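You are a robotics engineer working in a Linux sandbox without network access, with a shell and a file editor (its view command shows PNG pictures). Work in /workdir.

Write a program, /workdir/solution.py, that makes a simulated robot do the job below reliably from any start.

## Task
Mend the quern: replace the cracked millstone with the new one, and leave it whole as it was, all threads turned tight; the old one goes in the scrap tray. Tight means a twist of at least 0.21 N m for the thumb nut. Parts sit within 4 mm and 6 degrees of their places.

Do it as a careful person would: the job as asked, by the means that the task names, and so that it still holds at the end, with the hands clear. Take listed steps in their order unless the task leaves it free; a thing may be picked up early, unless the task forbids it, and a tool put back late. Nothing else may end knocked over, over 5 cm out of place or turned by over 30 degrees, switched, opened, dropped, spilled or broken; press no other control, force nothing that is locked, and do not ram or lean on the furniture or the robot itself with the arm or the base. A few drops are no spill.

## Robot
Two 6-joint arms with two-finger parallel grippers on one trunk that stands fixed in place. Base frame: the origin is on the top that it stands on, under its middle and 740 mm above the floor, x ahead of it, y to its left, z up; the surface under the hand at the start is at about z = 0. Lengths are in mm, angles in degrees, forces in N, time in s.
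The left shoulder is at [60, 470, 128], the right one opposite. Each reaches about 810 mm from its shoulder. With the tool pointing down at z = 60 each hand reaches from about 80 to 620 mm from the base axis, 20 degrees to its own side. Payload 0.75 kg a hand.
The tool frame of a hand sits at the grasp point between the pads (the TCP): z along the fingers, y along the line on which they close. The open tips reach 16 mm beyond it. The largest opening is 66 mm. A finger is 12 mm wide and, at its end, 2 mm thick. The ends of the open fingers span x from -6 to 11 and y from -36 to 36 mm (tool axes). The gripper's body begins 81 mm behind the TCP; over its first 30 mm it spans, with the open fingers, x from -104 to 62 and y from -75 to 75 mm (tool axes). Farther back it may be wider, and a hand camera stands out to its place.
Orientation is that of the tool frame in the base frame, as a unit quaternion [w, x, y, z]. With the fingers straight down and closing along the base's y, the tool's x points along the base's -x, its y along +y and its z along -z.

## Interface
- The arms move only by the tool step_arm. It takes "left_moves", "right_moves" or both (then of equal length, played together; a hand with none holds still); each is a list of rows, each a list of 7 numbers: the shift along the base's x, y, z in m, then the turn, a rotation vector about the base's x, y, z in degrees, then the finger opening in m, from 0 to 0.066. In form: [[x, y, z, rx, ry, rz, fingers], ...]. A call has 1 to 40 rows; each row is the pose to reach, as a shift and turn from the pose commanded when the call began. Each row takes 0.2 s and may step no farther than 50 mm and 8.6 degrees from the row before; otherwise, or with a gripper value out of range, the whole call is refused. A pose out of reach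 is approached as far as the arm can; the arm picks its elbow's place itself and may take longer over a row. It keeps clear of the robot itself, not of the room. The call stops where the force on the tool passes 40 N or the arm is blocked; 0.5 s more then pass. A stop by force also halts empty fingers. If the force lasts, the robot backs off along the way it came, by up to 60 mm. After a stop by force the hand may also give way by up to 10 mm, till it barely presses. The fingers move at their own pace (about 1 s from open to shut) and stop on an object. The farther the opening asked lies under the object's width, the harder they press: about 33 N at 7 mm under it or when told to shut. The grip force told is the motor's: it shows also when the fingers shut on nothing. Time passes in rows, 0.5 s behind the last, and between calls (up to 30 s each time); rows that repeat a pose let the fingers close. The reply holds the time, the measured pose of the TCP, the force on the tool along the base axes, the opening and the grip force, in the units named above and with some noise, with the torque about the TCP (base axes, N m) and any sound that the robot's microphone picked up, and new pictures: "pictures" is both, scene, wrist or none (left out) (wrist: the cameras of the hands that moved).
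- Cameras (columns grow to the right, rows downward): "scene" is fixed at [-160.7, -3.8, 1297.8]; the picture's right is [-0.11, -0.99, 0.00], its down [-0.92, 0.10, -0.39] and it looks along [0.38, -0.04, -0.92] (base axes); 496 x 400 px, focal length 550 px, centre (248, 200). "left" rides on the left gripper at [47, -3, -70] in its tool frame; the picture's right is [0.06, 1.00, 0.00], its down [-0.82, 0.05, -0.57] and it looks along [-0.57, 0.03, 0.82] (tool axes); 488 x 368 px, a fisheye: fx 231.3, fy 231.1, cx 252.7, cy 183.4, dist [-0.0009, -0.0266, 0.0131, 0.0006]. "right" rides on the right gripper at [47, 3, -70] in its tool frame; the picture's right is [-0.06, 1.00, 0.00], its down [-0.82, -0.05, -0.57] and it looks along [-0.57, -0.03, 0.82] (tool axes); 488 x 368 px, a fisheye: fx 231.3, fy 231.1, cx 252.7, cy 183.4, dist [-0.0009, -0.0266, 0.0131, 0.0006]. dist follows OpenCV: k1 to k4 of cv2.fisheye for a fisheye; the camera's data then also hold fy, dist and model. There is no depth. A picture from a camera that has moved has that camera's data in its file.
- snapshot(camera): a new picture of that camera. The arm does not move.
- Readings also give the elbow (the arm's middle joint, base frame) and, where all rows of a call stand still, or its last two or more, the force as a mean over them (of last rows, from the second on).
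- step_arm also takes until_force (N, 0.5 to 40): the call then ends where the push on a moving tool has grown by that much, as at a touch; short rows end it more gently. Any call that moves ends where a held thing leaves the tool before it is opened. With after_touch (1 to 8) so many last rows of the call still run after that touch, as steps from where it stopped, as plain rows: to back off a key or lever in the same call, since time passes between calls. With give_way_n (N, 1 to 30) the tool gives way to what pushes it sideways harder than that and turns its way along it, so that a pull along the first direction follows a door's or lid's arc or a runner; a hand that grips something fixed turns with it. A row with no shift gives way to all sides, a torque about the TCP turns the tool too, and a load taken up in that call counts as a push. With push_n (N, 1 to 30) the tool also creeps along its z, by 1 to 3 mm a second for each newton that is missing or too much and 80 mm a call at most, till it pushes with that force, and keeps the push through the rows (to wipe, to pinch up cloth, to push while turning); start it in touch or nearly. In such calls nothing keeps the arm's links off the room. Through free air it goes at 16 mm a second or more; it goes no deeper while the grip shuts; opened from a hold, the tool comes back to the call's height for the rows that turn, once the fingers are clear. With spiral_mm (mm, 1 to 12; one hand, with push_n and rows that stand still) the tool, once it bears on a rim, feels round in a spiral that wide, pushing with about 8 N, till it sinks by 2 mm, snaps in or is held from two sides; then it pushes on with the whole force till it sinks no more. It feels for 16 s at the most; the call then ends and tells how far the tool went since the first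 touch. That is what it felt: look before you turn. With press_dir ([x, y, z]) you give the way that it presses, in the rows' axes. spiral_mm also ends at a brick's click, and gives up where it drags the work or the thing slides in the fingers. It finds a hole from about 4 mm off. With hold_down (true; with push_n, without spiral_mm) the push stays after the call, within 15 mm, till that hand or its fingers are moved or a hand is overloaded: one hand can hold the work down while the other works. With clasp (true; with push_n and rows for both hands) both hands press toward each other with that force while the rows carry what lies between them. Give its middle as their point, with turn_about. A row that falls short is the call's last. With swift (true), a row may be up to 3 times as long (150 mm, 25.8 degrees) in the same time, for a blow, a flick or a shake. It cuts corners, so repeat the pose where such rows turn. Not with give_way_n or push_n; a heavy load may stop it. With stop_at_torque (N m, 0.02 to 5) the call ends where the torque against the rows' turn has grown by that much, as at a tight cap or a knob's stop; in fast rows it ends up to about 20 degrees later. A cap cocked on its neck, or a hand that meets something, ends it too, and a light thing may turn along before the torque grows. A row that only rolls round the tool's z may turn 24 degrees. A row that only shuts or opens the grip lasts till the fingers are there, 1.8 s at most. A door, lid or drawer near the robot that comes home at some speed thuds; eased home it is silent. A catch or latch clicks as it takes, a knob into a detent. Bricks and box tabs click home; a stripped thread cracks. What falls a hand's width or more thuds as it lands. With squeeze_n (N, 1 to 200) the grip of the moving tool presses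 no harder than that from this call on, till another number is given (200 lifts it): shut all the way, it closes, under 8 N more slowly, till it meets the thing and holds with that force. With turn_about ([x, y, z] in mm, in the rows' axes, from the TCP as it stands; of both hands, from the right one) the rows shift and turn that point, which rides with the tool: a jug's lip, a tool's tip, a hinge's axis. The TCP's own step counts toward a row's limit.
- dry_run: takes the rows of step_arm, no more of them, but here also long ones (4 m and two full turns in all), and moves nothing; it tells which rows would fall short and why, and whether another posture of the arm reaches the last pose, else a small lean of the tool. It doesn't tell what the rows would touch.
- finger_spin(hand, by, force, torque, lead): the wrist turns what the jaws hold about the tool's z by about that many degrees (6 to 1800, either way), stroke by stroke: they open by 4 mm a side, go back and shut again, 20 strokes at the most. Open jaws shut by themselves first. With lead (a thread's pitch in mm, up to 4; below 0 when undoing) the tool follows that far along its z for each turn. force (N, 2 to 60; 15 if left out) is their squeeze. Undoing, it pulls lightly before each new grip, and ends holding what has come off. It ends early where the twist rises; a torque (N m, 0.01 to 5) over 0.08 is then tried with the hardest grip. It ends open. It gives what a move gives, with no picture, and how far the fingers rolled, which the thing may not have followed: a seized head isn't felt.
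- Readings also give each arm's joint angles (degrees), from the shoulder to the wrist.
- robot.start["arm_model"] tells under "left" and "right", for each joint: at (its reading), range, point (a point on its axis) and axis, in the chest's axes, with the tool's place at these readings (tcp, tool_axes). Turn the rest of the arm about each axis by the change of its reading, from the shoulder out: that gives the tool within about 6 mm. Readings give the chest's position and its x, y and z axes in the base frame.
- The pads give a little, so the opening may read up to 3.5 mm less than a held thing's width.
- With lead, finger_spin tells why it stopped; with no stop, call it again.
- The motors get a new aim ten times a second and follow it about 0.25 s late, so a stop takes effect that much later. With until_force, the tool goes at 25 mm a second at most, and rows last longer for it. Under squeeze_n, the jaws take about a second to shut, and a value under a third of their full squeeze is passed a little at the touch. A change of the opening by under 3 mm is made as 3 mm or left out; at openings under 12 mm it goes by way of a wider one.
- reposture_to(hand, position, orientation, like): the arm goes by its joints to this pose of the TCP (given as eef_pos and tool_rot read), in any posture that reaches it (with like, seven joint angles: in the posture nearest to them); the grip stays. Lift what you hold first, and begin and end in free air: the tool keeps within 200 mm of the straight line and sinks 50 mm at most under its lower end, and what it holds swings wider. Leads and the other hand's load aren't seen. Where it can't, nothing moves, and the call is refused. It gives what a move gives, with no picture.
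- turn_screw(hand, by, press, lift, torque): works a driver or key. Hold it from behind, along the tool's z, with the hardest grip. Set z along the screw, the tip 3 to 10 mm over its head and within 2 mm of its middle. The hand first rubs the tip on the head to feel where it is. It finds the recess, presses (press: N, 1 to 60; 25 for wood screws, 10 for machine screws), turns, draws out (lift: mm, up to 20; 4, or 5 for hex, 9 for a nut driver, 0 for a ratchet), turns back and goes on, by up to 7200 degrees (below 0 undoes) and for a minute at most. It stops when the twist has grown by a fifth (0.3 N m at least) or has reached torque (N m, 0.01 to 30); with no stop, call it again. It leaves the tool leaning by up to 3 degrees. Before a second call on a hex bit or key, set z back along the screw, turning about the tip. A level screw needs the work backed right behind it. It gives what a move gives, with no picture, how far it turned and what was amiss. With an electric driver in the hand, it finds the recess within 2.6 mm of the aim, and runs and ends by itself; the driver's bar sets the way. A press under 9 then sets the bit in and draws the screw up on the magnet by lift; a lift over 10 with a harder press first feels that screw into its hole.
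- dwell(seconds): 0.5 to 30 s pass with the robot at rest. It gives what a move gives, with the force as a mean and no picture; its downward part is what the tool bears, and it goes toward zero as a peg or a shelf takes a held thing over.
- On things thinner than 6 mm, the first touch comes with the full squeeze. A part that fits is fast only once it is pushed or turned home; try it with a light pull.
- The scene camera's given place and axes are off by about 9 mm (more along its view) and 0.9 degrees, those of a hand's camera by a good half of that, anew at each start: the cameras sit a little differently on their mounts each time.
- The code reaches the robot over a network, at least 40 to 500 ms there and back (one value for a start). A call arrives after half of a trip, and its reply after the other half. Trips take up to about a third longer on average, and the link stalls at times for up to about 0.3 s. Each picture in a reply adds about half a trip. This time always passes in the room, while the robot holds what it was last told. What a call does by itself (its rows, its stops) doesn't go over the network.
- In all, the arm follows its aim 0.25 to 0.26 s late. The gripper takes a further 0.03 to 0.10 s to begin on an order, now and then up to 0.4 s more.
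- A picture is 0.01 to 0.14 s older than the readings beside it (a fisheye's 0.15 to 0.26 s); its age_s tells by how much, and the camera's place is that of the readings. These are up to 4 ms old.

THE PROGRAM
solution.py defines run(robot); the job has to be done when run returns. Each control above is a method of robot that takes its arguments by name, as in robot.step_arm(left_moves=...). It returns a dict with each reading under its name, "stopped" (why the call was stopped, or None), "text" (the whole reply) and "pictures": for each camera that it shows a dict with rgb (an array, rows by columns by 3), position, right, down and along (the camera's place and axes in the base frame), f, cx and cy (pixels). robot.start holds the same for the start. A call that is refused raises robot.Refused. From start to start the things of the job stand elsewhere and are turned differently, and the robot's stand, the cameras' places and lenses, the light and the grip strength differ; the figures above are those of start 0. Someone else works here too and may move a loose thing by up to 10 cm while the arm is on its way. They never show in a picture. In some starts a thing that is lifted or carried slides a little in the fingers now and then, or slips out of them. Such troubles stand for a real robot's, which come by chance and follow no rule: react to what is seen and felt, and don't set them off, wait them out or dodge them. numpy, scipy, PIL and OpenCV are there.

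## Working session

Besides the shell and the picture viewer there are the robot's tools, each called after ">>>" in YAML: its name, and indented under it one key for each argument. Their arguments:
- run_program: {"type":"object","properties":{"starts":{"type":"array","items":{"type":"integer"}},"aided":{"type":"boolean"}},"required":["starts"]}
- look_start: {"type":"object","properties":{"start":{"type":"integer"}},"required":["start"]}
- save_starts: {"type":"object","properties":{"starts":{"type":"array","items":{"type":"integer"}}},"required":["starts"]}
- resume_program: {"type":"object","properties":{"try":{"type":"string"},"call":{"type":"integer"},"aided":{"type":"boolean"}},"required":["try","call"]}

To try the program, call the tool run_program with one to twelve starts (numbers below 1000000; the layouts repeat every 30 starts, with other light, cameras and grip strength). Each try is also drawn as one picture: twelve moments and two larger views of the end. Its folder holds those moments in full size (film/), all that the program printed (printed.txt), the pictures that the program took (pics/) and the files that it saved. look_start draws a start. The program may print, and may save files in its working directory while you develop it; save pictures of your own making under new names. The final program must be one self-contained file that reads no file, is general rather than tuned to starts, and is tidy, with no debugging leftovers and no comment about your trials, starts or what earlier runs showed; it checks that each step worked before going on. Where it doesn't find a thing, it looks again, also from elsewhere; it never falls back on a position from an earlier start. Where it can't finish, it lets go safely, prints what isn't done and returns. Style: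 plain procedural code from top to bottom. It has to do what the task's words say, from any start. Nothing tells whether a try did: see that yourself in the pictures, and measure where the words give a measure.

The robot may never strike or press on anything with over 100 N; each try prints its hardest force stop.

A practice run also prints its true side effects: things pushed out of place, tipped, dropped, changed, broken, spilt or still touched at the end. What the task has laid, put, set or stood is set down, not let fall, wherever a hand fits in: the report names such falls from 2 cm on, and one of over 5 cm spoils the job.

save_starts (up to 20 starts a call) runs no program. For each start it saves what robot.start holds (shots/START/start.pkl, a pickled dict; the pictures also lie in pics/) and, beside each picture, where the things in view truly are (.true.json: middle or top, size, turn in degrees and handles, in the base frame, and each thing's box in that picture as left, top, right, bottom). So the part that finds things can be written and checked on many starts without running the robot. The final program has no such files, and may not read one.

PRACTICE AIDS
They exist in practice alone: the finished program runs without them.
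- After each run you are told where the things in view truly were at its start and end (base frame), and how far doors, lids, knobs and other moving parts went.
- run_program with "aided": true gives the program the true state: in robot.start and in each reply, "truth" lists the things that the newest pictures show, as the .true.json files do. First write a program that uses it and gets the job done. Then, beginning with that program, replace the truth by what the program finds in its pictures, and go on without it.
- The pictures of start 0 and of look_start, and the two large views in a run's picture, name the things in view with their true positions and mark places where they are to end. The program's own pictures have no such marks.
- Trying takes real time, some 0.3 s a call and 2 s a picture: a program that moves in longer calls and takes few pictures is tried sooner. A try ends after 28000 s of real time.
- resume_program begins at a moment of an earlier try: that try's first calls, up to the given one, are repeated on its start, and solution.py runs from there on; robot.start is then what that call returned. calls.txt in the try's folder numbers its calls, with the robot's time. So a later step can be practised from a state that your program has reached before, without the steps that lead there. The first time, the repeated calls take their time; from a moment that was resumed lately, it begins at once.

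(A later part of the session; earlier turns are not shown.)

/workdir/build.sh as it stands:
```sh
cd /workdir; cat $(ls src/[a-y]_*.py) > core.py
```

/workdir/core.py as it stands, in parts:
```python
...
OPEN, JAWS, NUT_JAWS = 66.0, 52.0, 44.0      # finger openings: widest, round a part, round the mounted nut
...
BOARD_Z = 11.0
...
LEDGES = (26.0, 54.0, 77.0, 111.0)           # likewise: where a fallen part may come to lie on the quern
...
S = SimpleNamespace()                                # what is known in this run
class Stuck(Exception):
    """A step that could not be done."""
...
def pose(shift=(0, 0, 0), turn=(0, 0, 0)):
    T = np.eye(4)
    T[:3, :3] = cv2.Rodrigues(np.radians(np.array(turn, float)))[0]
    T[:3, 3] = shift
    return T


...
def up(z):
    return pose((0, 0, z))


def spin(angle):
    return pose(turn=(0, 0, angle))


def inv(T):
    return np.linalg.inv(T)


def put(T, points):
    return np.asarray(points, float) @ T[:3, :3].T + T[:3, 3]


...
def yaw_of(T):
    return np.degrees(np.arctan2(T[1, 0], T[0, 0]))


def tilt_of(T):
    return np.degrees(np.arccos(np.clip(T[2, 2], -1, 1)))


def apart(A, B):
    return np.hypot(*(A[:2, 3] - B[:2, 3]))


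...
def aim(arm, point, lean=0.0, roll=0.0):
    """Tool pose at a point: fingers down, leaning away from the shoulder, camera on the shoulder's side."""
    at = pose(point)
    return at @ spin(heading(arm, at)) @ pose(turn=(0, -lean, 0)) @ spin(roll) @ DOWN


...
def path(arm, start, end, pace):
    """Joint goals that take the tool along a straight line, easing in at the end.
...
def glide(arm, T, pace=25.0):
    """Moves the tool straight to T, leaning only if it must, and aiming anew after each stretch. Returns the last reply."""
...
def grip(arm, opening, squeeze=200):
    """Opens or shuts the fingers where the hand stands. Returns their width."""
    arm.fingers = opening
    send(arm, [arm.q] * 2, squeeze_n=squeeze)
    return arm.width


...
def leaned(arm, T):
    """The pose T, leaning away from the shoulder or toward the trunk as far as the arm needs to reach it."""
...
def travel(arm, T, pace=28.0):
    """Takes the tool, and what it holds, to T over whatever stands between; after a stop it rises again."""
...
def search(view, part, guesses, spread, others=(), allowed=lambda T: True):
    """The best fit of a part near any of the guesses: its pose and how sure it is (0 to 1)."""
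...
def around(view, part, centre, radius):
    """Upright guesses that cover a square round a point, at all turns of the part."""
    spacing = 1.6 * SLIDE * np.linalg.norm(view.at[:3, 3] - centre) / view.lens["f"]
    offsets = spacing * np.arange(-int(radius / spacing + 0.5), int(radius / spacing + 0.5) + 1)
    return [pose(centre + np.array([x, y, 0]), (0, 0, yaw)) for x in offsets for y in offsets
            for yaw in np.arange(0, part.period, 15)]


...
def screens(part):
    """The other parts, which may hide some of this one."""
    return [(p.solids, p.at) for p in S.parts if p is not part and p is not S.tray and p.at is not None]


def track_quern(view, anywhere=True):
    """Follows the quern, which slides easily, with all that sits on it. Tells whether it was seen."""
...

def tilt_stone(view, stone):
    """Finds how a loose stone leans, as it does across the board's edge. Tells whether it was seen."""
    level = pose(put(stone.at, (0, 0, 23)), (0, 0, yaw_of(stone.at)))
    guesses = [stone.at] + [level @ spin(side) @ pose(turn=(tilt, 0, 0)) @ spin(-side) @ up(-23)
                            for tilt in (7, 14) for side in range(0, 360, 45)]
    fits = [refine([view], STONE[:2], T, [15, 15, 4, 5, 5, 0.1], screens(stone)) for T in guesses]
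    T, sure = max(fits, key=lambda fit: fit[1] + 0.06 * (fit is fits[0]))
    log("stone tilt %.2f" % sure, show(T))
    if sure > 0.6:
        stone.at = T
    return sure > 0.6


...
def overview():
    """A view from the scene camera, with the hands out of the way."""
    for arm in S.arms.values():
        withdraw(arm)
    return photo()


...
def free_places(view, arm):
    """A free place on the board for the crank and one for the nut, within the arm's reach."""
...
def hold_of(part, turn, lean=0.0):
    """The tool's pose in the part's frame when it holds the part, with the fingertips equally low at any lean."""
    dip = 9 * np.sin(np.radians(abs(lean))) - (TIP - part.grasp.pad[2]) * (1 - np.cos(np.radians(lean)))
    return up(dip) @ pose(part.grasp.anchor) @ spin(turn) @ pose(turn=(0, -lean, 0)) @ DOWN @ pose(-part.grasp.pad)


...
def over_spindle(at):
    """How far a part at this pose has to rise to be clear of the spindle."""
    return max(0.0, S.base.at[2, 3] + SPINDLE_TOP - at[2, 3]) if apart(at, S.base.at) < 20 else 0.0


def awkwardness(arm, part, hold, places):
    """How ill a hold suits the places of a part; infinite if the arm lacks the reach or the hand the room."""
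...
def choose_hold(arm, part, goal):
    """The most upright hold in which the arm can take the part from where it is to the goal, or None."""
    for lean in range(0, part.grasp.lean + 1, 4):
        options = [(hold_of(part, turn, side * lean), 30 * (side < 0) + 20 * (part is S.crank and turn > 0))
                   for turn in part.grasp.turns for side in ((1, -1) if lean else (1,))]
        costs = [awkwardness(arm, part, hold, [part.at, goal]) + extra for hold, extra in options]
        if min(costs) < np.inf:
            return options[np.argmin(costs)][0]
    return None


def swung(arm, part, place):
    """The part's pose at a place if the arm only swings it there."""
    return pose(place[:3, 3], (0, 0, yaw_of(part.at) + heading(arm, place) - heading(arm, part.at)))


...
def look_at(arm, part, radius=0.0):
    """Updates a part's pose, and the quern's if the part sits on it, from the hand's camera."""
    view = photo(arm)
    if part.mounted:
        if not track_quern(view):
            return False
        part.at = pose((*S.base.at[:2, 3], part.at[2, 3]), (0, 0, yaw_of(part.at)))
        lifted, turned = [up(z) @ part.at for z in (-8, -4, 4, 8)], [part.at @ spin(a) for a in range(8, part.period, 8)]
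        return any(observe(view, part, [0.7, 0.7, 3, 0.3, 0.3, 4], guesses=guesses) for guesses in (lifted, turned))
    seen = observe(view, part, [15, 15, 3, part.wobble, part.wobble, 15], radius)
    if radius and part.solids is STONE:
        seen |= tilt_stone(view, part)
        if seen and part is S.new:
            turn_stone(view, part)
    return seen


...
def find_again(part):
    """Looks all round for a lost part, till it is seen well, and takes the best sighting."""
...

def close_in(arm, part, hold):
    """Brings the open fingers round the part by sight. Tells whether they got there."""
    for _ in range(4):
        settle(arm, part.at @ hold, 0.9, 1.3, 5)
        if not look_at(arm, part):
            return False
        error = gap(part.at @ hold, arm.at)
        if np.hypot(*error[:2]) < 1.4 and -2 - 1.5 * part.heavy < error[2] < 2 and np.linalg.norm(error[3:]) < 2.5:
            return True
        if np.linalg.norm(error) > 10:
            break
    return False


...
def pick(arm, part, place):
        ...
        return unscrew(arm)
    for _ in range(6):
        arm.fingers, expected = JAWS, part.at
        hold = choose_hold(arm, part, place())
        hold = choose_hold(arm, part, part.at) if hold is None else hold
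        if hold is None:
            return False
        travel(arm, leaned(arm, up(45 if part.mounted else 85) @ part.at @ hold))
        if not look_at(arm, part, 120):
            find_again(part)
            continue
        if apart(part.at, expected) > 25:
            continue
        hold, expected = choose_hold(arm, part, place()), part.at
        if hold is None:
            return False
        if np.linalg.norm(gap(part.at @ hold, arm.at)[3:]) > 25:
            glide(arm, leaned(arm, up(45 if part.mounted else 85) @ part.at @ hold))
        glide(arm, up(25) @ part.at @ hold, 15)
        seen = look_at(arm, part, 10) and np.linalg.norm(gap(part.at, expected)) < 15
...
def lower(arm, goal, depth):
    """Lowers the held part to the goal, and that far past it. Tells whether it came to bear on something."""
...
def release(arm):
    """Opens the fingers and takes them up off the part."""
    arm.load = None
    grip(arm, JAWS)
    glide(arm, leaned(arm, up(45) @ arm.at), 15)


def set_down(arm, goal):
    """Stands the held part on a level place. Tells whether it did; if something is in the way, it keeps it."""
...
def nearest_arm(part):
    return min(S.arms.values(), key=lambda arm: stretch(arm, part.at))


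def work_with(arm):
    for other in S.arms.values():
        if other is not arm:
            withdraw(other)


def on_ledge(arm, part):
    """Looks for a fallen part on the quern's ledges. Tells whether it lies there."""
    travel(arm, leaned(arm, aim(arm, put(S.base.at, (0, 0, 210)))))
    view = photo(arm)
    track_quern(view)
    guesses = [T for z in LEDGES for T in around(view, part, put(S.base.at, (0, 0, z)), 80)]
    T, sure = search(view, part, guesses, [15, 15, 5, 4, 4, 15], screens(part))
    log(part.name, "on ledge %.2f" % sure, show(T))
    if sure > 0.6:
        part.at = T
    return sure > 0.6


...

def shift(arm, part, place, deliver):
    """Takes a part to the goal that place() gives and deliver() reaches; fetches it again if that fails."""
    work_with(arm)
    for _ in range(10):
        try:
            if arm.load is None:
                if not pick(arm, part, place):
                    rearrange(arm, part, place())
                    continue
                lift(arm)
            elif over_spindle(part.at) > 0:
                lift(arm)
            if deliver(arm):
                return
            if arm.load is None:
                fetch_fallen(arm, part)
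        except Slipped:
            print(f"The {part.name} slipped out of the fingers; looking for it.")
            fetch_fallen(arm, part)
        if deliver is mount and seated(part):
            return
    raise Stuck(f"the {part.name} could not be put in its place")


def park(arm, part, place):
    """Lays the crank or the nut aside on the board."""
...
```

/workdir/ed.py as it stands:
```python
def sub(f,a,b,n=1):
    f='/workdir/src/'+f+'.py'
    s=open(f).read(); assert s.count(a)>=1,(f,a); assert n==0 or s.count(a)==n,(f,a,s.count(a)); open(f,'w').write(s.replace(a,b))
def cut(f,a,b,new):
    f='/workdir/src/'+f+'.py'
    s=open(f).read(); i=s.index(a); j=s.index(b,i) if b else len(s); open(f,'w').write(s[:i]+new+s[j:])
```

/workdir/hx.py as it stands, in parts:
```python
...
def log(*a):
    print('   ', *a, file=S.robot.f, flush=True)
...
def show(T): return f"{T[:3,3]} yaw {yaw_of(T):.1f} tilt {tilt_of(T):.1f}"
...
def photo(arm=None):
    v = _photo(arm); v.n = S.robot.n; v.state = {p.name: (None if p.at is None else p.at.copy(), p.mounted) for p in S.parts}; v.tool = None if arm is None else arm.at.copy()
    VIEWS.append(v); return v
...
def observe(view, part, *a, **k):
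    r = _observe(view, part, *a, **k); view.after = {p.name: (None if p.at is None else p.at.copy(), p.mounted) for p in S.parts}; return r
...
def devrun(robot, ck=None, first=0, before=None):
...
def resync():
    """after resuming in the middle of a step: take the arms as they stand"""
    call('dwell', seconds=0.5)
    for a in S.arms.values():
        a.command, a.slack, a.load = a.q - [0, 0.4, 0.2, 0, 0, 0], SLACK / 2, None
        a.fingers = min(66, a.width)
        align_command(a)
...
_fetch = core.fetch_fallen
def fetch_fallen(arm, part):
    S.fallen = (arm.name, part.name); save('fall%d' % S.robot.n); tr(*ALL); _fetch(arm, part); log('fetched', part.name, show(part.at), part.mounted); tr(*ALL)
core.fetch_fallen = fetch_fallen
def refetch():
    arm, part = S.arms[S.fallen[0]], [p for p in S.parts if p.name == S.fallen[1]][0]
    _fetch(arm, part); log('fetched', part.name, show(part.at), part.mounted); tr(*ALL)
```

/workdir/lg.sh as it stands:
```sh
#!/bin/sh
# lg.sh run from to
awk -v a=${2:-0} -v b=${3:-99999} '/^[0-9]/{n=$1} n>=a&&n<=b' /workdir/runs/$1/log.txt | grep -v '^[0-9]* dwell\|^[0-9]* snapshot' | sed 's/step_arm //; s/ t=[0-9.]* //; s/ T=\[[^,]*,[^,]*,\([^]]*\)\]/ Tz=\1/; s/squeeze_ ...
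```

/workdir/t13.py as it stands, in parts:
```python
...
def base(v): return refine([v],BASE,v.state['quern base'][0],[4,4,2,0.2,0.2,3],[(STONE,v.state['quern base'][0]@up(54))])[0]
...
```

```bash
cd /workdir; for d in runs/04[5-9]_* runs/05[0-5]_*; do echo "== $d"; cat $d/printed.txt | cut -c1-150 | head -12; done; cat t18.py | head -40
```

```text
== runs/045_start70
EXP 044_start70 5 35 0
CHECKPOINT drop 408
quern base [292.0, 71.0, 75.0] yaw -107.0 tilt 0
millstone [295.0, 80.0, 94.0] yaw -107.0 tilt 0
cracked millstone [259.0, -142.0, 44.0] yaw -154.0 tilt 0
quern crank [294.0, 78.0, 140.0] yaw -107.0 tilt 0
thumb nut [309.0, 106.0, 131.0] yaw 174.0 tilt 0
calls 414 real 38 cpu 1
== runs/046_start70
EXP 044_start70 5 55 0
CHECKPOINT drop 404
quern base [292.0, 71.0, 75.0] yaw -107.0 tilt 0
millstone [295.0, 80.0, 94.0] yaw -107.0 tilt 0
cracked millstone [259.0, -142.0, 44.0] yaw -154.0 tilt 0
quern crank [294.0, 78.0, 140.0] yaw -107.0 tilt 0
thumb nut [396.0, 257.0, 18.0] yaw -118.0 tilt 0
calls 410 real 40 cpu 1
== runs/047_start70
EXP 044_start70 5 72 0
The thumb nut slipped out of the fingers; looking for it.
CHECKPOINT drop 426
quern base [292.0, 71.0, 75.0] yaw -107.0 tilt 0
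millstone [294.0, 80.0, 94.0] yaw -107.0 tilt 0
cracked millstone [259.0, -142.0, 44.0] yaw -154.0 tilt 0
quern crank [294.0, 78.0, 140.0] yaw -107.0 tilt 0
thumb nut [376.0, 246.0, 18.0] yaw 178.0 tilt 0
calls 432 real 76 cpu 5
== runs/048_start70
EXP 044_start70 1 30 0
CHECKPOINT drop 211
quern base [293.0, 72.0, 75.0] yaw -107.0 tilt 0
millstone [275.0, 272.0, 40.0] yaw 146.0 tilt 0
cracked millstone [295.0, 81.0, 94.0] yaw -107.0 tilt 0
quern crank [157.0, 148.0, 36.0] yaw -127.0 tilt 0
thumb nut [364.0, 244.0, 18.0] yaw -161.0 tilt 0
calls 217 real 49 cpu 3
== runs/049_start70
EXP 044_start70 1 60 0
CHECKPOINT drop 213
quern base [293.0, 72.0, 75.0] yaw -107.0 tilt 0
millstone [275.0, 272.0, 40.0] yaw 146.0 tilt 0
cracked millstone [295.0, 81.0, 94.0] yaw -107.0 tilt 0
quern crank [174.0, 172.0, 20.0] yaw -156.0 tilt 110
thumb nut [364.0, 244.0, 18.0] yaw -161.0 tilt 0
calls 219 real 45 cpu 3
== runs/050_start70
EXP 044_start70 1 90 0
CHECKPOINT drop 215
quern base [293.0, 72.0, 75.0] yaw -107.0 tilt 0
millstone [275.0, 272.0, 40.0] yaw 146.0 tilt 0
cracked millstone [295.0, 81.0, 94.0] yaw -107.0 tilt 0
quern crank [234.0, 144.0, 66.0] yaw -107.0 tilt 0
thumb nut [364.0, 244.0, 18.0] yaw -161.0 tilt 0
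calls 221 real 54 cpu 3
== runs/051_start70
EXP 044_start70 2 30 0
CHECKPOINT drop 251
quern base [292.0, 70.0, 75.0] yaw -107.0 tilt 0
millstone [275.0, 272.0, 40.0] yaw 146.0 tilt 0
cracked millstone [286.0, 28.0, 111.0] yaw -118.0 tilt 61
quern crank [178.0, 207.0, 36.0] yaw -90.0 tilt 0
thumb nut [364.0, 244.0, 18.0] yaw -161.0 tilt 0
calls 257 real 89 cpu 7
== runs/052_start70
EXP 044_start70 2 65 0
CHECKPOINT drop 251
quern base [292.0, 70.0, 75.0] yaw -107.0 tilt 0
millstone [275.0, 272.0, 40.0] yaw 146.0 tilt 0
cracked millstone [290.0, -88.0, 41.0] yaw 115.0 tilt 135
quern crank [178.0, 207.0, 36.0] yaw -90.0 tilt 0
thumb nut [364.0, 244.0, 18.0] yaw -161.0 tilt 0
calls 257 real 79 cpu 6
== runs/053_start70
EXP 044_start70 2 100 0
CHECKPOINT drop 252
quern base [292.0, 70.0, 75.0] yaw -107.0 tilt 0
millstone [275.0, 272.0, 40.0] yaw 146.0 tilt 0
cracked millstone [362.0, -142.0, 37.0] yaw -125.0 tilt 139
quern crank [178.0, 207.0, 36.0] yaw -90.0 tilt 0
thumb nut [364.0, 244.0, 18.0] yaw -161.0 tilt 0
calls 258 real 83 cpu 6
== runs/054_start70
The thumb nut slipped out of the fingers; looking for it.
CHECKPOINT 6 583
mended
calls 588 real 367 cpu 5
== runs/055_start70
CHECKPOINT 2 288
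mended
calls 292 real 148 cpu 11
from hx import *
import glob,io
class R: f=io.StringIO()
S.robot=R; make_parts(); rng=np.random.default_rng(0); ims=[]
for d in sorted(sum([glob.glob('runs/'+p+'*') for p in sys.argv[1:]],[])):
    if not os.path.exists(d+'/views.pkl'): continue
    V=pickle.load(open(d+'/views.pkl','rb'))
    tr_=[v.after['scrap tray'][0] for v in V if hasattr(v,'after')]
    if not tr_: continue
    final=tr_[-1]; first=[v.state['scrap tray'][0] for v in V if v.state['scrap tray'][0] is not None][0]
    for v in V:
        st=getattr(v,'after',None)
        if st and v.arm is not None and st['cracked millstone'][0] is not None and apart(st['cracked millstone'][0],final)<25 and 30<st['cracked millstone'][0][2,3]<60:
            out=[]
            for off in [None,(8,-8),(-10,6),(30,10),(0,-45),(70,40),(-60,60)]:
                for p in S.parts: p.at,p.mounted=st[p.name]
                S.tray.at=e=first if off is None else pose((*off,0))@final
                S.tray.at,sc=refine([v],TRAY,e,[3,3,2,0.3,0.3,3],screens(S.tray)); sc="%.2f"%sc
                out.append(f'{sc} e{apart(S.tray.at,final):3.0f} m{apart(S.tray.at,e):3.0f}')
            S.tray.at=final; P,px,_=outline(v,TRAY,final,screens(S.tray))
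            print(d[5:],f'lean {180-tilt_of(v.tool):2.0f} n {usable(v,px).sum():3d}',' | '.join(out),flush=True)
            ims.append(draw(v,[(px[usable(v,px)],(0,255,0))],1)); break
ims=ims[-12:]
while len(ims)%4: ims.append(0*ims[0])
cv2.imwrite('v/a.png',np.vstack([np.hstack(ims[i:i+4]) for i in range(0,len(ims),4)]))
```

```bash
cd /workdir; cat ed.py; python3 - <<'E'
from ed import *
sub('f_parts', '''def tilt_stone(view, stone):''', '''def leaning(view, centre, radius):
    """Guesses of the nut with its middle near a point, leaning to any side or standing on its rim."""
    return [T @ spin(side) @ pose(turn=(tilt, 0, 0)) @ up(-7.5) for T in around(view, S.nut, centre, radius)
            for tilt in (25, 50, 80) for side in range(0, 360, 30)]


def askew(part):
    return part is S.nut and tilt_of(part.at) > 12


def tilt_stone(view, stone):''')
sub('g_hands', '''    dip = 9 * np.sin(np.radians(abs(lean))) - (TIP - part.grasp.pad[2]) * (1 - np.cos(np.radians(lean)))
''', '''    slant = np.radians(abs(lean) * (not askew(part)))
    dip = 9 * np.sin(slant) - (TIP - part.grasp.pad[2]) * (1 - np.cos(slant))
''')
sub('g_hands', '''    for lean in range(0, part.grasp.lean + 1, 4):
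        options = [(hold_of(part, turn, side * lean), 30 * (side < 0) + 20 * (part is S.crank and turn > 0))
                   for turn in part.grasp.turns for side in ((1, -1) if lean else (1,))]
''', '''    tilt = tilt_of(part.at) * askew(part)
    for lean in sorted(range(0, part.grasp.lean + 1, 4), key=lambda lean: abs(lean - tilt)):
        options = [(hold_of(part, turn, side * lean), 30 * (side < 0) + 20 * (part is S.crank and turn > 0))
                   for turn in part.grasp.turns for side in ((1, -1) if lean else (1,))]
        options = [option for option in options if not tilt or 180 - tilt_of(part.at @ option[0]) < abs(lean - tilt) + 8]
''')
E
grep -n "def sub" -A8 ed.py
```

```text
def sub(f,a,b,n=1):
    f='/workdir/src/'+f+'.py'
    s=open(f).read(); assert s.count(a)>=1,(f,a); assert n==0 or s.count(a)==n,(f,a,s.count(a)); open(f,'w').write(s.replace(a,b))
def cut(f,a,b,new):
    f='/workdir/src/'+f+'.py'
    s=open(f).read(); i=s.index(a); j=s.index(b,i) if b else len(s); open(f,'w').write(s[:i]+new+s[j:])
1:def sub(f,a,b,n=1):
2-    f='/workdir/src/'+f+'.py'
3-    s=open(f).read(); assert s.count(a)>=1,(f,a); assert n==0 or s.count(a)==n,(f,a,s.count(a)); open(f,'w').write(s.replace(a,b))
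4-def cut(f,a,b,new):
5-    f='/workdir/src/'+f+'.py'
6-    s=open(f).read(); i=s.index(a); j=s.index(b,i) if b else len(s); open(f,'w').write(s[:i]+new+s[j:])
```

```bash
cd /workdir; python3 - <<'E'
from ed import *
sub('g_hands', '''        options = [option for option in options if not tilt or 180 - tilt_of(part.at @ option[0]) < abs(lean - tilt) + 8]
        costs = [awkwardness(arm, part, hold, [part.at, goal]) + extra for hold, extra in options]
''', '''        costs = [awkwardness(arm, part, hold, [part.at, goal]) + extra - tilt * tilt_of(part.at @ hold)
                 for hold, extra in options]
''')
sub('g_hands', '''    tilt = tilt_of(part.at) * askew(part)
''', '''    if askew(part) and part.grasp is not part.makeshift:
        return None
    tilt = tilt_of(part.at) * askew(part)
''')
sub('g_hands', '''    seen = observe(view, part, [15, 15, 3, part.wobble, part.wobble, 15], radius)
''', '''    wobble = 5 if askew(part) else part.wobble
    seen = observe(view, part, [15, 15, 3, wobble, wobble, 15], radius)
''')
cut('h_job', 'def on_ledge(', 'def fetch_fallen(', '')
sub('g_hands', '''def close_in(''', '''def on_quern(arm, part):
    """Looks for a loose part on the quern's ledges, and for the nut also askew there. Tells whether it was seen."""
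    travel(arm, leaned(arm, aim(arm, put(S.base.at, (0, 0, 210)))))
    view = photo(arm)
    track_quern(view)
    guesses = [T for z in LEDGES for T in around(view, part, put(S.base.at, (0, 0, z)), 80)]
    T, sure = search(view, part, guesses, [15, 15, 5, 4, 4, 15], screens(part))
    log(part.name, "on ledge %.2f" % sure, show(T))
    if sure < 0.6 and part is S.nut:
        guesses = [T for z in (0, *LEDGES) for T in leaning(view, put(S.base.at, (0, 0, z + 14)), 80)]
        T, sure = search(view, part, guesses, [15, 15, 15, 15, 15, 1], screens(part))
        log(part.name, "askew %.2f" % sure, show(T))
    if sure > 0.6:
        part.at = T
    return sure > 0.6


def search_for(arm, part):
    """Finds a part that is not where it was taken to be. If it is loose, it may lie on the quern or near by."""
    if not part.mounted:
        part.at = pose((*part.at[:2, 3], BOARD_Z), (0, 0, yaw_of(part.at)))
        if apart(part.at, S.base.at) < 120 and on_quern(arm, part) or look_at(arm, part, 120):
            return
    find_again(part)


def close_in(''')
sub('g_hands', '''        if not look_at(arm, part, 120):
            find_again(part)
            continue
''', '''        if not look_at(arm, part, 120):
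            search_for(arm, part)
            continue
''')
cut('h_job', 'def fetch_fallen(', 'def shift(', '''def fetch_fallen(arm, part):
    """Finds a part that has left the fingers: on the spindle, or wherever it has fallen."""
    grip(arm, JAWS)
    fell, part.mounted = part.at, over_spindle(part.at) > 0 or apart(part.at, S.base.at) < 20
    glide(arm, leaned(arm, up(30) @ arm.at), 15)
    if part.mounted:
        part.at = pose(put(S.base.at, (0, 0, part.seat + part.rest)), (0, 0, yaw_of(fell)))
        part.mounted = look_at(arm, part)
    if not part.mounted:
        part.at = fell
        search_for(arm, part)


def tip_flat(arm, place):
    """Lowers a part that is askew in the upright hand onto the place, where it tips flat. Tells whether it lies there."""
    part, goal = arm.load, aim(arm, put(place, (0, 0, 26))) @ arm.held
    travel(arm, leaned(arm, up(30) @ goal @ inv(arm.held)))
    lower(arm, leaned(arm, goal @ inv(arm.held)) @ arm.held, 15)
    release(arm)
    part.at = place
    return look_at(arm, part, 40)


def rearrange(arm, part, goal):
    """Puts a loose part down anew, because the arm cannot take it to the goal as it lies.

    The crank or the nut goes to a free place; a stone is turned so that the arm only has to swing it."""
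    if part.mounted or part.grasp is part.makeshift:
        raise Stuck(f"the {part.name} cannot be taken from where it lies")
    usual, part.grasp = part.grasp, part.makeshift
    if part.heavy:
        turned = part.at @ spin(yaw_of(goal) - yaw_of(swung(arm, part, goal)))
        shift(arm, part, lambda: turned, lambda arm: set_down(arm, turned))
    elif askew(part):
        place = free_places(overview(), nearest_arm(part))[1]
        shift(nearest_arm(part), part, lambda: part.at, lambda arm: tip_flat(arm, place))
    else:
        park(nearest_arm(part), part, free_places(overview(), arm)[part is S.nut])
    part.grasp = usual
    work_with(arm)


''')
E
sh build.sh
cat > solution.py <<'E'
import sys; sys.path.insert(0, '/workdir')
from hx import *
def before():
    resync(); S.nut.at = pose((360.6, 48.5, 175)); S.nut.home = None; refetch()
def run(robot): devrun(robot, '059_start94/ck_fall181.pkl', 0, before)
E
sed -n '176,180p' runs/058_start94/calls.txt
```

```text
176 315.3 s snapshot
177 316.7 s step_arm
178 317.5 s step_arm
179 319.1 s step_arm
180 321.3 s step_arm
```

```bash
cd /workdir; sed -i 's/^def run(robot): devrun/def run(robot): del STEPS[1:]; devrun/' solution.py; cat solution.py
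```

```text
import sys; sys.path.insert(0, '/workdir')
from hx import *
def before():
    resync(); S.nut.at = pose((360.6, 48.5, 175)); S.nut.home = None; refetch()
def run(robot): del STEPS[1:]; devrun(robot, '059_start94/ck_fall181.pkl', 0, before)
```

>>> resume_program:
  try: "058_start94"
  call: 178
  aided: true

```text
start 94: the program ran to its end; ended at 443 s after 84 calls; force stops 0; side effects: none; picture: runs/060_start94/film.png
truly, at the start (base frame, mm): quern base middle [360.0, 40.0, 75.0], turned -85.0 degrees; millstone middle [164.0, 147.0, 39.0], turned -139.0 degrees; quern crank middle [360.0, 47.0, 140.0], turned -85.0 degrees; thumb nut middle [359.0, 49.0, 130.0], turned -85.0 degrees; cracked millstone middle [359.0, 49.0, 94.0], turned -85.0 degrees; scrap top [265.0, -178.0, 15.0], turned -89.0 degrees; scrap tray middle [265.0, -178.0, 22.0], turned -89.0 degrees; quern board middle [331.0, 16.0, 6.0], turned -89.0 degrees; quern leaflet middle [654.0, 7.0, 133.0], turned -86.0 degrees
truly, at the end (base frame, mm): quern base middle [361.0, 41.0, 75.0], turned -84.0 degrees; millstone middle [164.0, 147.0, 38.0], turned -139.0 degrees; quern crank middle [360.0, 48.0, 140.0], turned -84.0 degrees; thumb nut middle [428.0, 238.0, 18.0], turned 102.0 degrees; cracked millstone middle [360.0, 51.0, 94.0], turned -84.0 degrees; scrap top [265.0, -178.0, 15.0], turned -89.0 degrees; scrap tray middle [265.0, -178.0, 22.0], turned -89.0 degrees
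CHECKPOINT 1 261
mended
calls 265 real 205 cpu 11
```

```bash
cd /workdir; sh lg.sh 060_start94 0 999 200; python3 vw.py 060_start94
```

```text
183 reposture_tohand=left l rows=0 at=[360.3 50.2 198.5] tilt=[0.2 0.3] j7=159.6 F=[0.2, -0.4, 2.0] Tz= 0.02 w=0.0/0.0
184 reposture_tohand=right r rows=0 at=[ 287. -436.8 261.2] tilt=[ 2.9 -0.7] j7=-0.4 F=[0.5, 0.2, 0.7] Tz= 0.02 w=66.1/0.1
185 l rows=2 at=[360.1 50.5 197.3] tilt=[0.5 0.6] j7=159.5 F=[0.8, -0.8, 1.7] Tz= 0.01 w=52.0/0.2
186 l rows=8 at=[361.3 49. 217.1] tilt=[1.3 1.1] j7=159.5 F=[-4.7, 5.7, -3.3] Tz= -0.02 w=52.0/0.1
 quern seen 0.93 [360.6 49.6 11. ] yaw -84.2 tilt 0.0
 thumb nut seen 0.40 [360.4 49.7 131.2] yaw 0.6 tilt 0.0 change [-0.3 0.1 -0.3 -0. -0. -0. ]
 thumb nut seen 0.40 [360.4 49.7 131.2] yaw 0.6 tilt 0.0 change [-0.3 0.1 -0.3 -0. -0. -0. ]
189 l rows=18 at=[361.3 49.6 215.4] tilt=[0.9 0.6] j7=53.0 F=[-1.2, 0.7, -1.8] Tz= 0.0 w=52.0/0.1
190 l rows=10 at=[359.6 49.5 220.4] tilt=[0.3 0.1] j7=-1.6 F=[1.7, -1.2, 1.0] Tz= 0.05 w=52.0/0.0
 quern seen 0.82 [360.5 49.5 10.8] yaw -84.2 tilt 0.0
 thumb nut on ledge 0.56 [357.3 45.2 87.7] yaw 0.0 tilt 0.2
 thumb nut askew 0.87 [359.1 48.4 131.7] yaw -81.6 tilt 57.9
 fetched thumb nut [359.1 48.4 131.7] yaw -81.6 tilt 57.9 False
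 truth quern base [361.0, 41.0, 75.0] yaw -84.0 tilt 0
 truth millstone [164.0, 147.0, 38.0] yaw -139.0 tilt 13
 truth cracked millstone [360.0, 51.0, 94.0] yaw -84.0 tilt 0
 truth quern crank [360.0, 49.0, 140.0] yaw -84.0 tilt 0
 truth thumb nut [353.0, 49.0, 138.0] yaw -50.0 tilt 59
 truth scrap tray [265.0, -178.0, 22.0] yaw -89.0 tilt 0
193 l rows=24 at=[289.4 439.9 254.4] tilt=[ 0.1 -1.6] j7=-1.7 F=[3.8, -0.6, 1.1] Tz= 0.0 w=52.0/0.0
198 l rows=18 at=[307.3 310.9 244.8] tilt=[ 4.7 -2.7] j7=-28.7 F=[-2.4, 1.3, -1.8] Tz= 0.02 w=52.0/0.1
199 l rows=18 at=[328.7 176.7 238. ] tilt=[ 7.2 -7.6] j7=-68.5 F=[-3.0, 3.4, -1.7] Tz= -0.01 w=52.0/0.1
200 l rows=21 at=[349.3 44.6 230.2] tilt=[ 8.2 -12.5] j7=-117.7 F=[-0.6, 0.2, 0.0] Tz= 0.02 w=52.0/0.0
 thumb nut seen 0.75 [358.2 49.2 131. ] yaw -81.0 tilt 58.2 change [-0.9 0.8 -0.7 0.4 -0.1 0.6]
203 l rows=10 at=[348.8 46.2 174. ] tilt=[ -1.4 -15.3] j7=-101.9 F=[3.4, -5.7, 1.0] Tz= 0.04 w=52.0/0.0
 thumb nut seen 0.73 [358. 48.3 131.3] yaw -80.5 tilt 58.7 change [-0.2 -0.9 0.3 0.4 -0.5 0.5]
206 l rows=4 at=[347.7 46.9 149.4] tilt=[ -1.7 -15.5] j7=-100.6 F=[1.9, -4.0, 0.9] Tz= 0.0 w=52.0/0.0
207 l rows=2 at=[347.2 47.1 149.5] tilt=[ -1.3 -15.7] j7=-99.7 F=[-0.5, -0.8, 1.4] Tz= 0.05 w=52.0/0.1
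208 l rows=2 at=[347.1 47.4 147.3] tilt=[ -1. -15.5] j7=-99.8 F=[-1.8, 2.7, -1.1] Tz= -0.04 w=52.0/0.1
209 l rows=2 at=[347.4 46.9 144.4] tilt=[ -0.8 -15.4] j7=-99.8 F=[-2.9, 4.6, -1.7] Tz= -0.04 w=52.0/0.1
210 l rows=2 at=[348.7 47. 146. ] tilt=[ -1. -15.7] j7=-100.4 F=[0.9, -3.2, -0.5] Tz= -0.03 w=52.0/0.1
 thumb nut seen 0.76 [358.3 48.3 132.6] yaw -80.8 tilt 59.4 change [ 0.3 -0. 1.2 -0.1 -0.7 -0.4]
213squeeze_n=20 l rows=2 at=[349.7 46.5 148.1] tilt=[ -1.4 -16.1] j7=-100.4 F=[3.6, -4.5, 0.0] Tz= 0.01 w=28.8/19.0
214 l rows=3 at=[349.5 47.8 156.1] tilt=[ -0.8 -15.9] j7=-100.7 F=[0.6, 0.2, -2.6] Tz= -0.03 w=28.8/18.9
215 l rows=5 at=[349. 46.4 173.3] tilt=[ -1.4 -15.9] j7=-101.8 F=[0.3, -1.0, -3.2] Tz= 0.0 w=28.8/18.9
 thumb nut seen 0.66 [357.4 47.1 158.4] yaw -81.1 tilt 59.2 change [-0.2 -1. 0.2 -0. -0. -0. ]
218 l rows=2 at=[348.8 46.1 199.7] tilt=[ -1.6 -16. ] j7=-103.2 F=[-0.5, 0.9, -2.9] Tz= -0.02 w=28.8/19.1
219 l rows=24 at=[432.4 236.3 203.4] tilt=[-0.3 -0.7] j7=-1.6 F=[4.6, -2.9, 0.6] Tz= 0.0 w=28.4/17.8
220 l rows=11 at=[433.4 235.7 70. ] tilt=[ 0.1 -0.1] j7=-1.3 F=[1.5, -0.2, 1.4] Tz= 0.01 w=28.4/17.8
221 l rows=5 at=[431.8 236.7 50.2] tilt=[ 0.1 -0.1] j7=-1.3 F=[0.6, -0.2, 1.3] Tz= -0.02 w=28.4/17.7
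222 l rows=3 at=[431. 235.6 43.3] tilt=[-0.2 0.2] j7=-1.9 F=[-0.3, -0.3, 1.9] Tz= -0.04 w=28.4/18.2
223 l rows=2 at=[430.6 235.9 39.1] tilt=[-0.1 0.3] j7=-1.8 F=[1.1, -0.8, 1.5] Tz= -0.02 w=28.4/17.5
224 l rows=2 at=[431.8 236.6 34.6] tilt=[0.3 0.1] j7=-1.3 F=[-0.5, 0.0, 4.4] Tz= 0.03 w=28.4/17.6
225 l rows=2 at=[431.8 236.3 33.9] tilt=[ 0.1 -0. ] j7=-1.4 F=[-3.3, 1.3, 14.6] Tz= 0.02 w=28.4/18.3
226 l rows=2 at=[431.9 236.2 33.9] tilt=[ 0.2 -0.2] j7=-1.2 F=[1.5, -0.3, 9.8] Tz= -0.02 w=28.4/17.3
227 l rows=2 at=[431.8 236.3 34.1] tilt=[ 0.2 -0.2] j7=-1.2 F=[-1.1, 0.7, -0.5] Tz= -0.02 w=52.6/0.0
228 l rows=4 at=[430. 237.4 75.1] tilt=[0.3 0.2] j7=-1.3 F=[0.0, -0.1, -2.4] Tz= -0.01 w=52.6/0.1
 thumb nut seen 0.84 [424.6 241. 11. ] yaw 0.0 tilt 0.0 change [-7.4 5. -0. -0. -0. 0. ]
231 l rows=3 at=[424.2 241.5 116.2] tilt=[-0.1 0.1] j7=0.5 F=[0.0, -0.1, -2.6] Tz= 0.0 w=52.6/0.2
 thumb nut seen 0.80 [424.4 241.2 11.2] yaw -0.0 tilt 0.1 change [-0.2 0.2 0.3 -0. -0. -0. ]
234 l rows=6 at=[425.5 239.8 58. ] tilt=[-0.3 -0.1] j7=0.5 F=[0.2, 0.2, 1.1] Tz= 0.02 w=52.6/0.1
 thumb nut seen 0.77 [424.7 241. 10.7] yaw 0.0 tilt 0.1 change [ 0.2 -0.1 -0.6 -0. -0. 0. ]
237 l rows=4 at=[425.6 240.4 36.7] tilt=[-0.1 -0.3] j7=0.5 F=[0.7, -0.5, 2.1] Tz= -0.03 w=52.6/0.1
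238 l rows=3 at=[425.4 240.7 31.1] tilt=[-0. -0.6] j7=1.1 F=[0.7, -1.1, 1.7] Tz= -0.01 w=52.6/0.0
 thumb nut seen 0.74 [425.2 240.6 10.2] yaw 0.0 tilt 0.2 change [ 0.6 -0.4 -0.5 -0. -0. 0. ]
241squeeze_n=20 l rows=2 at=[424.6 241.4 29.1] tilt=[ 0.2 -0.2] j7=1.1 F=[-1.3, 0.8, 3.6] Tz= -0.03 w=28.4/18.9
242 l rows=3 at=[421.8 243. 36.2] tilt=[0.4 0.3] j7=1.1 F=[0.8, 0.1, -2.7] Tz= 0.0 w=28.4/18.6
243 l rows=5 at=[424.5 241.4 54.6] tilt=[ 0.2 -0. ] j7=1.0 F=[0.0, -0.5, -3.8] Tz= 0.01 w=28.4/18.9
 thumb nut seen 0.82 [426.7 240.1 33.9] yaw 0.0 tilt 0.2 change [ 1.2 -0.3 -2.3 0. 0. 0. ]
246 l rows=2 at=[429.7 237.2 61.8] tilt=[0.4 0.2] j7=1.2 F=[-3.5, 2.7, -1.2] Tz= -0.01 w=28.4/18.8
 thumb nut seen 0.85 [431.5 236. 40.5] yaw 0.0 tilt 0.3 change [-0.1 0. 0.2 0. 0. -0. ]
249 l rows=5 at=[432.1 236.6 46.9] tilt=[ 0.2 -0.1] j7=1.2 F=[0.4, -1.4, 1.0] Tz= -0.01 w=28.4/19.4
250 l rows=3 at=[429.8 236.9 40. ] tilt=[ 0.2 -0.1] j7=1.1 F=[1.2, -0.3, 1.5] Tz= 0.01 w=28.4/18.1
251 l rows=2 at=[429.6 237.1 36. ] tilt=[0.4 0. ] j7=1.0 F=[-1.0, -0.8, 0.6] Tz= -0.01 w=28.4/18.8
252 l rows=2 at=[430.1 236.7 32.6] tilt=[0.4 0.2] j7=1.3 F=[0.2, -1.0, 2.2] Tz= 0.0 w=28.4/18.4
253 l rows=2 at=[429.9 236.8 29.1] tilt=[0.1 0.4] j7=0.8 F=[-1.2, 0.4, 7.3] Tz= -0.02 w=28.4/18.6
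254 l rows=2 at=[430. 236.6 28.6] tilt=[ 0.2 -0. ] j7=0.9 F=[-2.6, 1.2, 16.5] Tz= 0.0 w=28.4/18.7
255 l rows=2 at=[430.1 236.5 28.6] tilt=[ 0.2 -0. ] j7=0.9 F=[-0.1, 1.7, 12.4] Tz= 0.0 w=28.4/18.6
 thumb nut seen 0.77 [431.6 235.6 8.2] yaw -0.3 tilt 0.1 change [-0.2 0.2 0.7 -0. -0. 0. ]
258 l rows=2 at=[430.1 236.5 28.7] tilt=[ 0.2 -0. ] j7=0.9 F=[-1.1, 1.0, -0.6] Tz= -0.01 w=52.4/0.1
259 l rows=4 at=[428.2 238.1 69.4] tilt=[0.3 0.1] j7=0.8 F=[0.8, -0.6, -3.2] Tz= -0.01 w=52.4/0.1
 thumb nut seen 0.74 [430.7 236.4 9.6] yaw -0.3 tilt 0.1 change [-0.9 0.7 1.3 -0. -0. -0. ]
 truth quern base [361.0, 41.0, 75.0] yaw -84.0 tilt 0
 truth millstone [164.0, 147.0, 38.0] yaw -139.0 tilt 13
 truth cracked millstone [360.0, 51.0, 94.0] yaw -84.0 tilt 0
 truth quern crank [360.0, 48.0, 140.0] yaw -84.0 tilt 0
 truth thumb nut [428.0, 238.0, 18.0] yaw 102.0 tilt 0
 truth scrap tray [265.0, -178.0, 22.0] yaw -89.0 tilt 0
 CHECKPOINT 1 261
 mended
262 l rows=2 at=[428.5 238. 70.7] tilt=[ 0.2 -0. ] j7=0.8 F=[0.8, 0.2, -3.0] Tz= 0.02 w=52.4/0.0
263 l rows=7 at=[428.5 238. 206.3] tilt=[ 0.3 -0. ] j7=0.5 F=[-0.2, -0.9, -2.0] Tz= 0.03 w=52.4/0.0
264 l rows=11 at=[290.5 439.2 256.5] tilt=[-0.2 -1.9] j7=-1.5 F=[2.5, -0.4, 1.5] Tz= 0.0 w=52.4/0.1
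265 r rows=2 at=[ 286. -437.1 261.1] tilt=[ 2.9 -0.7] j7=-0.5 F=[0.6, -0.4, 0.2] Tz= -0.02 w=52.0/0.1
 calls 265 real 205 cpu 11
[(188, 'l'), (192, 'l'), (195, 's'), (197, 's'), (202, 'l'), (205, 'l'), (212, 'l'), (217, 'l'), (230, 'l'), (233, 'l'), (236, 'l'), (240, 'l'), (245, 'l'), (248, 'l'), (257, 'l'), (261, 'l')]
```

```bash
cd /workdir; python3 - <<'E'
from ed import *
cut('g_hands', 'def on_quern(', 'def search_for(', '''def on_quern(arm, part):
    """Looks for a loose part on the quern's ledges, and for the nut also askew there. Tells whether it was seen."""
    travel(arm, leaned(arm, aim(arm, put(S.base.at, (0, 0, 210)))))
    view = photo(arm)
    track_quern(view)
    guesses = [T for z in LEDGES for T in around(view, part, put(S.base.at, (0, 0, z)), 80)]
    fits = [search(view, part, guesses, [15, 15, 5, 4, 4, 15], screens(part))]
    if part is S.nut:
        guesses = [T for z in (0, *LEDGES) for T in leaning(view, put(S.base.at, (0, 0, z + 14)), 80)]
        fits += [search(view, part, guesses, [15, 15, 15, 15, 15, 1], screens(part)),
                 search(view, part, [S.base.at @ up(part.seat + z) for z in (0, 4, 8)], [2, 2, 3, 2, 2, 1], screens(part))]
    log(part.name, "on quern", [("%.2f" % sure, show(T)) for T, sure in fits])
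    T, sure = max(fits, key=lambda fit: fit[1])
    if sure > 0.6:
        part.at, part.mounted = T, part is S.nut and apart(T, S.base.at) < 4 and tilt_of(T) < 12
    return sure > 0.6


''')
cut('h_job', 'def fetch_fallen(', 'def tip_flat(', '''def fetch_fallen(arm, part):
    """Finds a part that has left the fingers: on the spindle, or wherever it has fallen."""
    grip(arm, JAWS)
    fell, part.mounted = part.at, part is not S.nut and apart(part.at, S.base.at) < 20
    glide(arm, leaned(arm, up(30) @ arm.at), 15)
    if part.mounted:
        part.at = pose(put(S.base.at, (0, 0, part.seat)), (0, 0, yaw_of(fell)))
        part.mounted = look_at(arm, part)
    if not part.mounted:
        part.at = fell
        search_for(arm, part)


''')
E
sh build.sh; cp drop.py solution.py; cat > queue.txt <<'E'
044_start70 1 2 0
044_start70 1 6 0
044_start70 1 14 0
044_start70 2 2 0
044_start70 2 5 0
044_start70 2 12 0
E
grep CHECKPOINT runs/044_start70/printed.txt; grep -n "truth\|CHECKPOINT" runs/044_start70/log.txt | sed -n '1,12p'
```

```text
CHECKPOINT 0 71
CHECKPOINT 1 189
CHECKPOINT 2 223
CHECKPOINT 3 270
CHECKPOINT 4 334
CHECKPOINT 5 383
CHECKPOINT 6 530
75:    truth quern base [293.0, 71.0, 75.0] yaw -107.0 tilt 0
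76:    truth millstone [275.0, 271.0, 40.0] yaw 146.0 tilt 0
77:    truth cracked millstone [295.0, 80.0, 94.0] yaw -107.0 tilt 0
78:    truth quern crank [295.0, 78.0, 140.0] yaw -107.0 tilt 0
79:    truth thumb nut [295.0, 80.0, 130.0] yaw -107.0 tilt 0
80:    truth scrap tray [263.0, -139.0, 22.0] yaw -79.0 tilt 0
81:    CHECKPOINT 0 71
104:    truth thumb nut [295.0, 81.0, 132.0] yaw -154.0 tilt 0
105:    truth quern base [293.0, 71.0, 75.0] yaw -107.0 tilt 0
128:    truth thumb nut [295.0, 81.0, 133.0] yaw 166.0 tilt 0
129:    truth quern base [293.0, 72.0, 75.0] yaw -107.0 tilt 0
154:    truth thumb nut [295.0, 81.0, 134.0] yaw 125.0 tilt 0
```

>>> resume_program:
  try: "044_start70"
  call: 189
  aided: true

```text
start 70: the program crashed; ended at 307 s after 0 calls; force stops 0; side effects: none; picture: runs/061_start70/film.png
truly, at the start (base frame, mm): quern base middle [293.0, 71.0, 75.0], turned -107.0 degrees; millstone middle [275.0, 271.0, 40.0], turned 146.0 degrees; quern crank middle [295.0, 78.0, 140.0], turned -107.0 degrees; thumb nut middle [295.0, 80.0, 130.0], turned -107.0 degrees; cracked millstone middle [295.0, 80.0, 94.0], turned -107.0 degrees; scrap top [263.0, -139.0, 15.0], turned -79.0 degrees; scrap tray middle [263.0, -139.0, 22.0], turned -79.0 degrees; quern board middle [294.0, 64.0, 6.0], turned -79.0 degrees; quern leaflet middle [636.0, 36.0, 133.0], turned -84.0 degrees
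truly, at the end (base frame, mm): quern base middle [293.0, 72.0, 75.0], turned -107.0 degrees; millstone middle [275.0, 272.0, 40.0], turned 146.0 degrees; quern crank middle [295.0, 79.0, 140.0], turned -107.0 degrees; thumb nut middle [364.0, 244.0, 18.0], turned -161.0 degrees; cracked millstone middle [295.0, 81.0, 94.0], turned -107.0 degrees; scrap top [263.0, -139.0, 15.0], turned -79.0 degrees; quern board middle [294.0, 64.0, 6.0], turned -79.0 degrees; quern leaflet middle [636.0, 36.0, 133.0], turned -84.0 degrees; scrap tray middle [263.0, -139.0, 22.0], turned -79.0 degrees
Traceback (most recent call last):
  File "solution.py", line 2, in <module>
    from hx import *
ModuleNotFoundError: No module named 'hx'
```

>>> resume_program:
  try: "044_start70"
  call: 189
  aided: true

```text
start 70: the program crashed; ended at 307 s after 0 calls; force stops 0; side effects: none; picture: runs/062_start70/film.png
truly, at the start (base frame, mm): quern base middle [293.0, 71.0, 75.0], turned -107.0 degrees; millstone middle [275.0, 271.0, 40.0], turned 146.0 degrees; quern crank middle [295.0, 78.0, 140.0], turned -107.0 degrees; thumb nut middle [295.0, 80.0, 130.0], turned -107.0 degrees; cracked millstone middle [295.0, 80.0, 94.0], turned -107.0 degrees; scrap top [263.0, -139.0, 15.0], turned -79.0 degrees; scrap tray middle [263.0, -139.0, 22.0], turned -79.0 degrees; quern board middle [294.0, 64.0, 6.0], turned -79.0 degrees; quern leaflet middle [636.0, 36.0, 133.0], turned -84.0 degrees
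truly, at the end (base frame, mm): quern base middle [293.0, 72.0, 75.0], turned -107.0 degrees; millstone middle [275.0, 272.0, 40.0], turned 146.0 degrees; quern crank middle [295.0, 79.0, 140.0], turned -107.0 degrees; thumb nut middle [364.0, 244.0, 18.0], turned -161.0 degrees; cracked millstone middle [295.0, 81.0, 94.0], turned -107.0 degrees; scrap top [263.0, -139.0, 15.0], turned -79.0 degrees; quern board middle [294.0, 64.0, 6.0], turned -79.0 degrees; quern leaflet middle [636.0, 36.0, 133.0], turned -84.0 degrees; scrap tray middle [263.0, -139.0, 22.0], turned -79.0 degrees
Traceback (most recent call last):
  File "solution.py", line 2, in <module>
    from hx import *
ModuleNotFoundError: No module named 'hx'
```

>>> resume_program:
  try: "044_start70"
  call: 189
  aided: true

```text
start 70: the program crashed; ended at 307 s after 0 calls; force stops 0; side effects: none; picture: runs/063_start70/film.png
truly, at the start (base frame, mm): quern base middle [293.0, 71.0, 75.0], turned -107.0 degrees; millstone middle [275.0, 271.0, 40.0], turned 146.0 degrees; quern crank middle [295.0, 78.0, 140.0], turned -107.0 degrees; thumb nut middle [295.0, 80.0, 130.0], turned -107.0 degrees; cracked millstone middle [295.0, 80.0, 94.0], turned -107.0 degrees; scrap top [263.0, -139.0, 15.0], turned -79.0 degrees; scrap tray middle [263.0, -139.0, 22.0], turned -79.0 degrees; quern board middle [294.0, 64.0, 6.0], turned -79.0 degrees; quern leaflet middle [636.0, 36.0, 133.0], turned -84.0 degrees
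truly, at the end (base frame, mm): quern base middle [293.0, 72.0, 75.0], turned -107.0 degrees; millstone middle [275.0, 272.0, 40.0], turned 146.0 degrees; quern crank middle [295.0, 79.0, 140.0], turned -107.0 degrees; thumb nut middle [364.0, 244.0, 18.0], turned -161.0 degrees; cracked millstone middle [295.0, 81.0, 94.0], turned -107.0 degrees; scrap top [263.0, -139.0, 15.0], turned -79.0 degrees; quern board middle [294.0, 64.0, 6.0], turned -79.0 degrees; quern leaflet middle [636.0, 36.0, 133.0], turned -84.0 degrees; scrap tray middle [263.0, -139.0, 22.0], turned -79.0 degrees
Traceback (most recent call last):
  File "solution.py", line 2, in <module>
    from hx import *
ModuleNotFoundError: No module named 'hx'
```

>>> resume_program:
  try: "044_start70"
  call: 223
  aided: true

```text
start 70: the program crashed; ended at 350 s after 0 calls; force stops 0; side effects: none; picture: runs/064_start70/film.png
truly, at the start (base frame, mm): quern base middle [293.0, 71.0, 75.0], turned -107.0 degrees; millstone middle [275.0, 271.0, 40.0], turned 146.0 degrees; quern crank middle [295.0, 78.0, 140.0], turned -107.0 degrees; thumb nut middle [295.0, 80.0, 130.0], turned -107.0 degrees; cracked millstone middle [295.0, 80.0, 94.0], turned -107.0 degrees; scrap top [263.0, -139.0, 15.0], turned -79.0 degrees; scrap tray middle [263.0, -139.0, 22.0], turned -79.0 degrees; quern board middle [294.0, 64.0, 6.0], turned -79.0 degrees; quern leaflet middle [636.0, 36.0, 133.0], turned -84.0 degrees
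truly, at the end (base frame, mm): quern base middle [293.0, 72.0, 75.0], turned -107.0 degrees; millstone middle [275.0, 272.0, 40.0], turned 146.0 degrees; quern crank middle [178.0, 206.0, 36.0], turned -90.0 degrees; thumb nut middle [364.0, 244.0, 18.0], turned -161.0 degrees; cracked millstone middle [295.0, 81.0, 94.0], turned -107.0 degrees; scrap top [263.0, -139.0, 15.0], turned -79.0 degrees; quern board middle [294.0, 64.0, 6.0], turned -79.0 degrees; scrap tray middle [263.0, -139.0, 22.0], turned -79.0 degrees
Traceback (most recent call last):
  File "solution.py", line 2, in <module>
    from hx import *
ModuleNotFoundError: No module named 'hx'
```

>>> resume_program:
  try: "044_start70"
  call: 223
  aided: true

```text
start 70: the program crashed; ended at 350 s after 0 calls; force stops 0; side effects: none; picture: runs/065_start70/film.png
truly, at the start (base frame, mm): quern base middle [293.0, 71.0, 75.0], turned -107.0 degrees; millstone middle [275.0, 271.0, 40.0], turned 146.0 degrees; quern crank middle [295.0, 78.0, 140.0], turned -107.0 degrees; thumb nut middle [295.0, 80.0, 130.0], turned -107.0 degrees; cracked millstone middle [295.0, 80.0, 94.0], turned -107.0 degrees; scrap top [263.0, -139.0, 15.0], turned -79.0 degrees; scrap tray middle [263.0, -139.0, 22.0], turned -79.0 degrees; quern board middle [294.0, 64.0, 6.0], turned -79.0 degrees; quern leaflet middle [636.0, 36.0, 133.0], turned -84.0 degrees
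truly, at the end (base frame, mm): quern base middle [293.0, 72.0, 75.0], turned -107.0 degrees; millstone middle [275.0, 272.0, 40.0], turned 146.0 degrees; quern crank middle [178.0, 206.0, 36.0], turned -90.0 degrees; thumb nut middle [364.0, 244.0, 18.0], turned -161.0 degrees; cracked millstone middle [295.0, 81.0, 94.0], turned -107.0 degrees; scrap top [263.0, -139.0, 15.0], turned -79.0 degrees; quern board middle [294.0, 64.0, 6.0], turned -79.0 degrees; scrap tray middle [263.0, -139.0, 22.0], turned -79.0 degrees
Traceback (most recent call last):
  File "solution.py", line 2, in <module>
    from hx import *
ModuleNotFoundError: No module named 'hx'
```

>>> resume_program:
  try: "044_start70"
  call: 223
  aided: true

```text
start 70: the program crashed; ended at 350 s after 0 calls; force stops 0; side effects: none; picture: runs/066_start70/film.png
truly, at the start (base frame, mm): quern base middle [293.0, 71.0, 75.0], turned -107.0 degrees; millstone middle [275.0, 271.0, 40.0], turned 146.0 degrees; quern crank middle [295.0, 78.0, 140.0], turned -107.0 degrees; thumb nut middle [295.0, 80.0, 130.0], turned -107.0 degrees; cracked millstone middle [295.0, 80.0, 94.0], turned -107.0 degrees; scrap top [263.0, -139.0, 15.0], turned -79.0 degrees; scrap tray middle [263.0, -139.0, 22.0], turned -79.0 degrees; quern board middle [294.0, 64.0, 6.0], turned -79.0 degrees; quern leaflet middle [636.0, 36.0, 133.0], turned -84.0 degrees
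truly, at the end (base frame, mm): quern base middle [293.0, 72.0, 75.0], turned -107.0 degrees; millstone middle [275.0, 272.0, 40.0], turned 146.0 degrees; quern crank middle [178.0, 206.0, 36.0], turned -90.0 degrees; thumb nut middle [364.0, 244.0, 18.0], turned -161.0 degrees; cracked millstone middle [295.0, 81.0, 94.0], turned -107.0 degrees; scrap top [263.0, -139.0, 15.0], turned -79.0 degrees; quern board middle [294.0, 64.0, 6.0], turned -79.0 degrees; scrap tray middle [263.0, -139.0, 22.0], turned -79.0 degrees
Traceback (most recent call last):
  File "solution.py", line 2, in <module>
    from hx import *
ModuleNotFoundError: No module named 'hx'
```

```bash
cd /workdir; (echo "import sys; sys.path.insert(0, '/workdir')"; cat drop.py) > solution.py; cat queue.txt
```

```text
044_start70 1 2 0
044_start70 1 6 0
044_start70 1 14 0
044_start70 2 2 0
044_start70 2 5 0
044_start70 2 12 0
```

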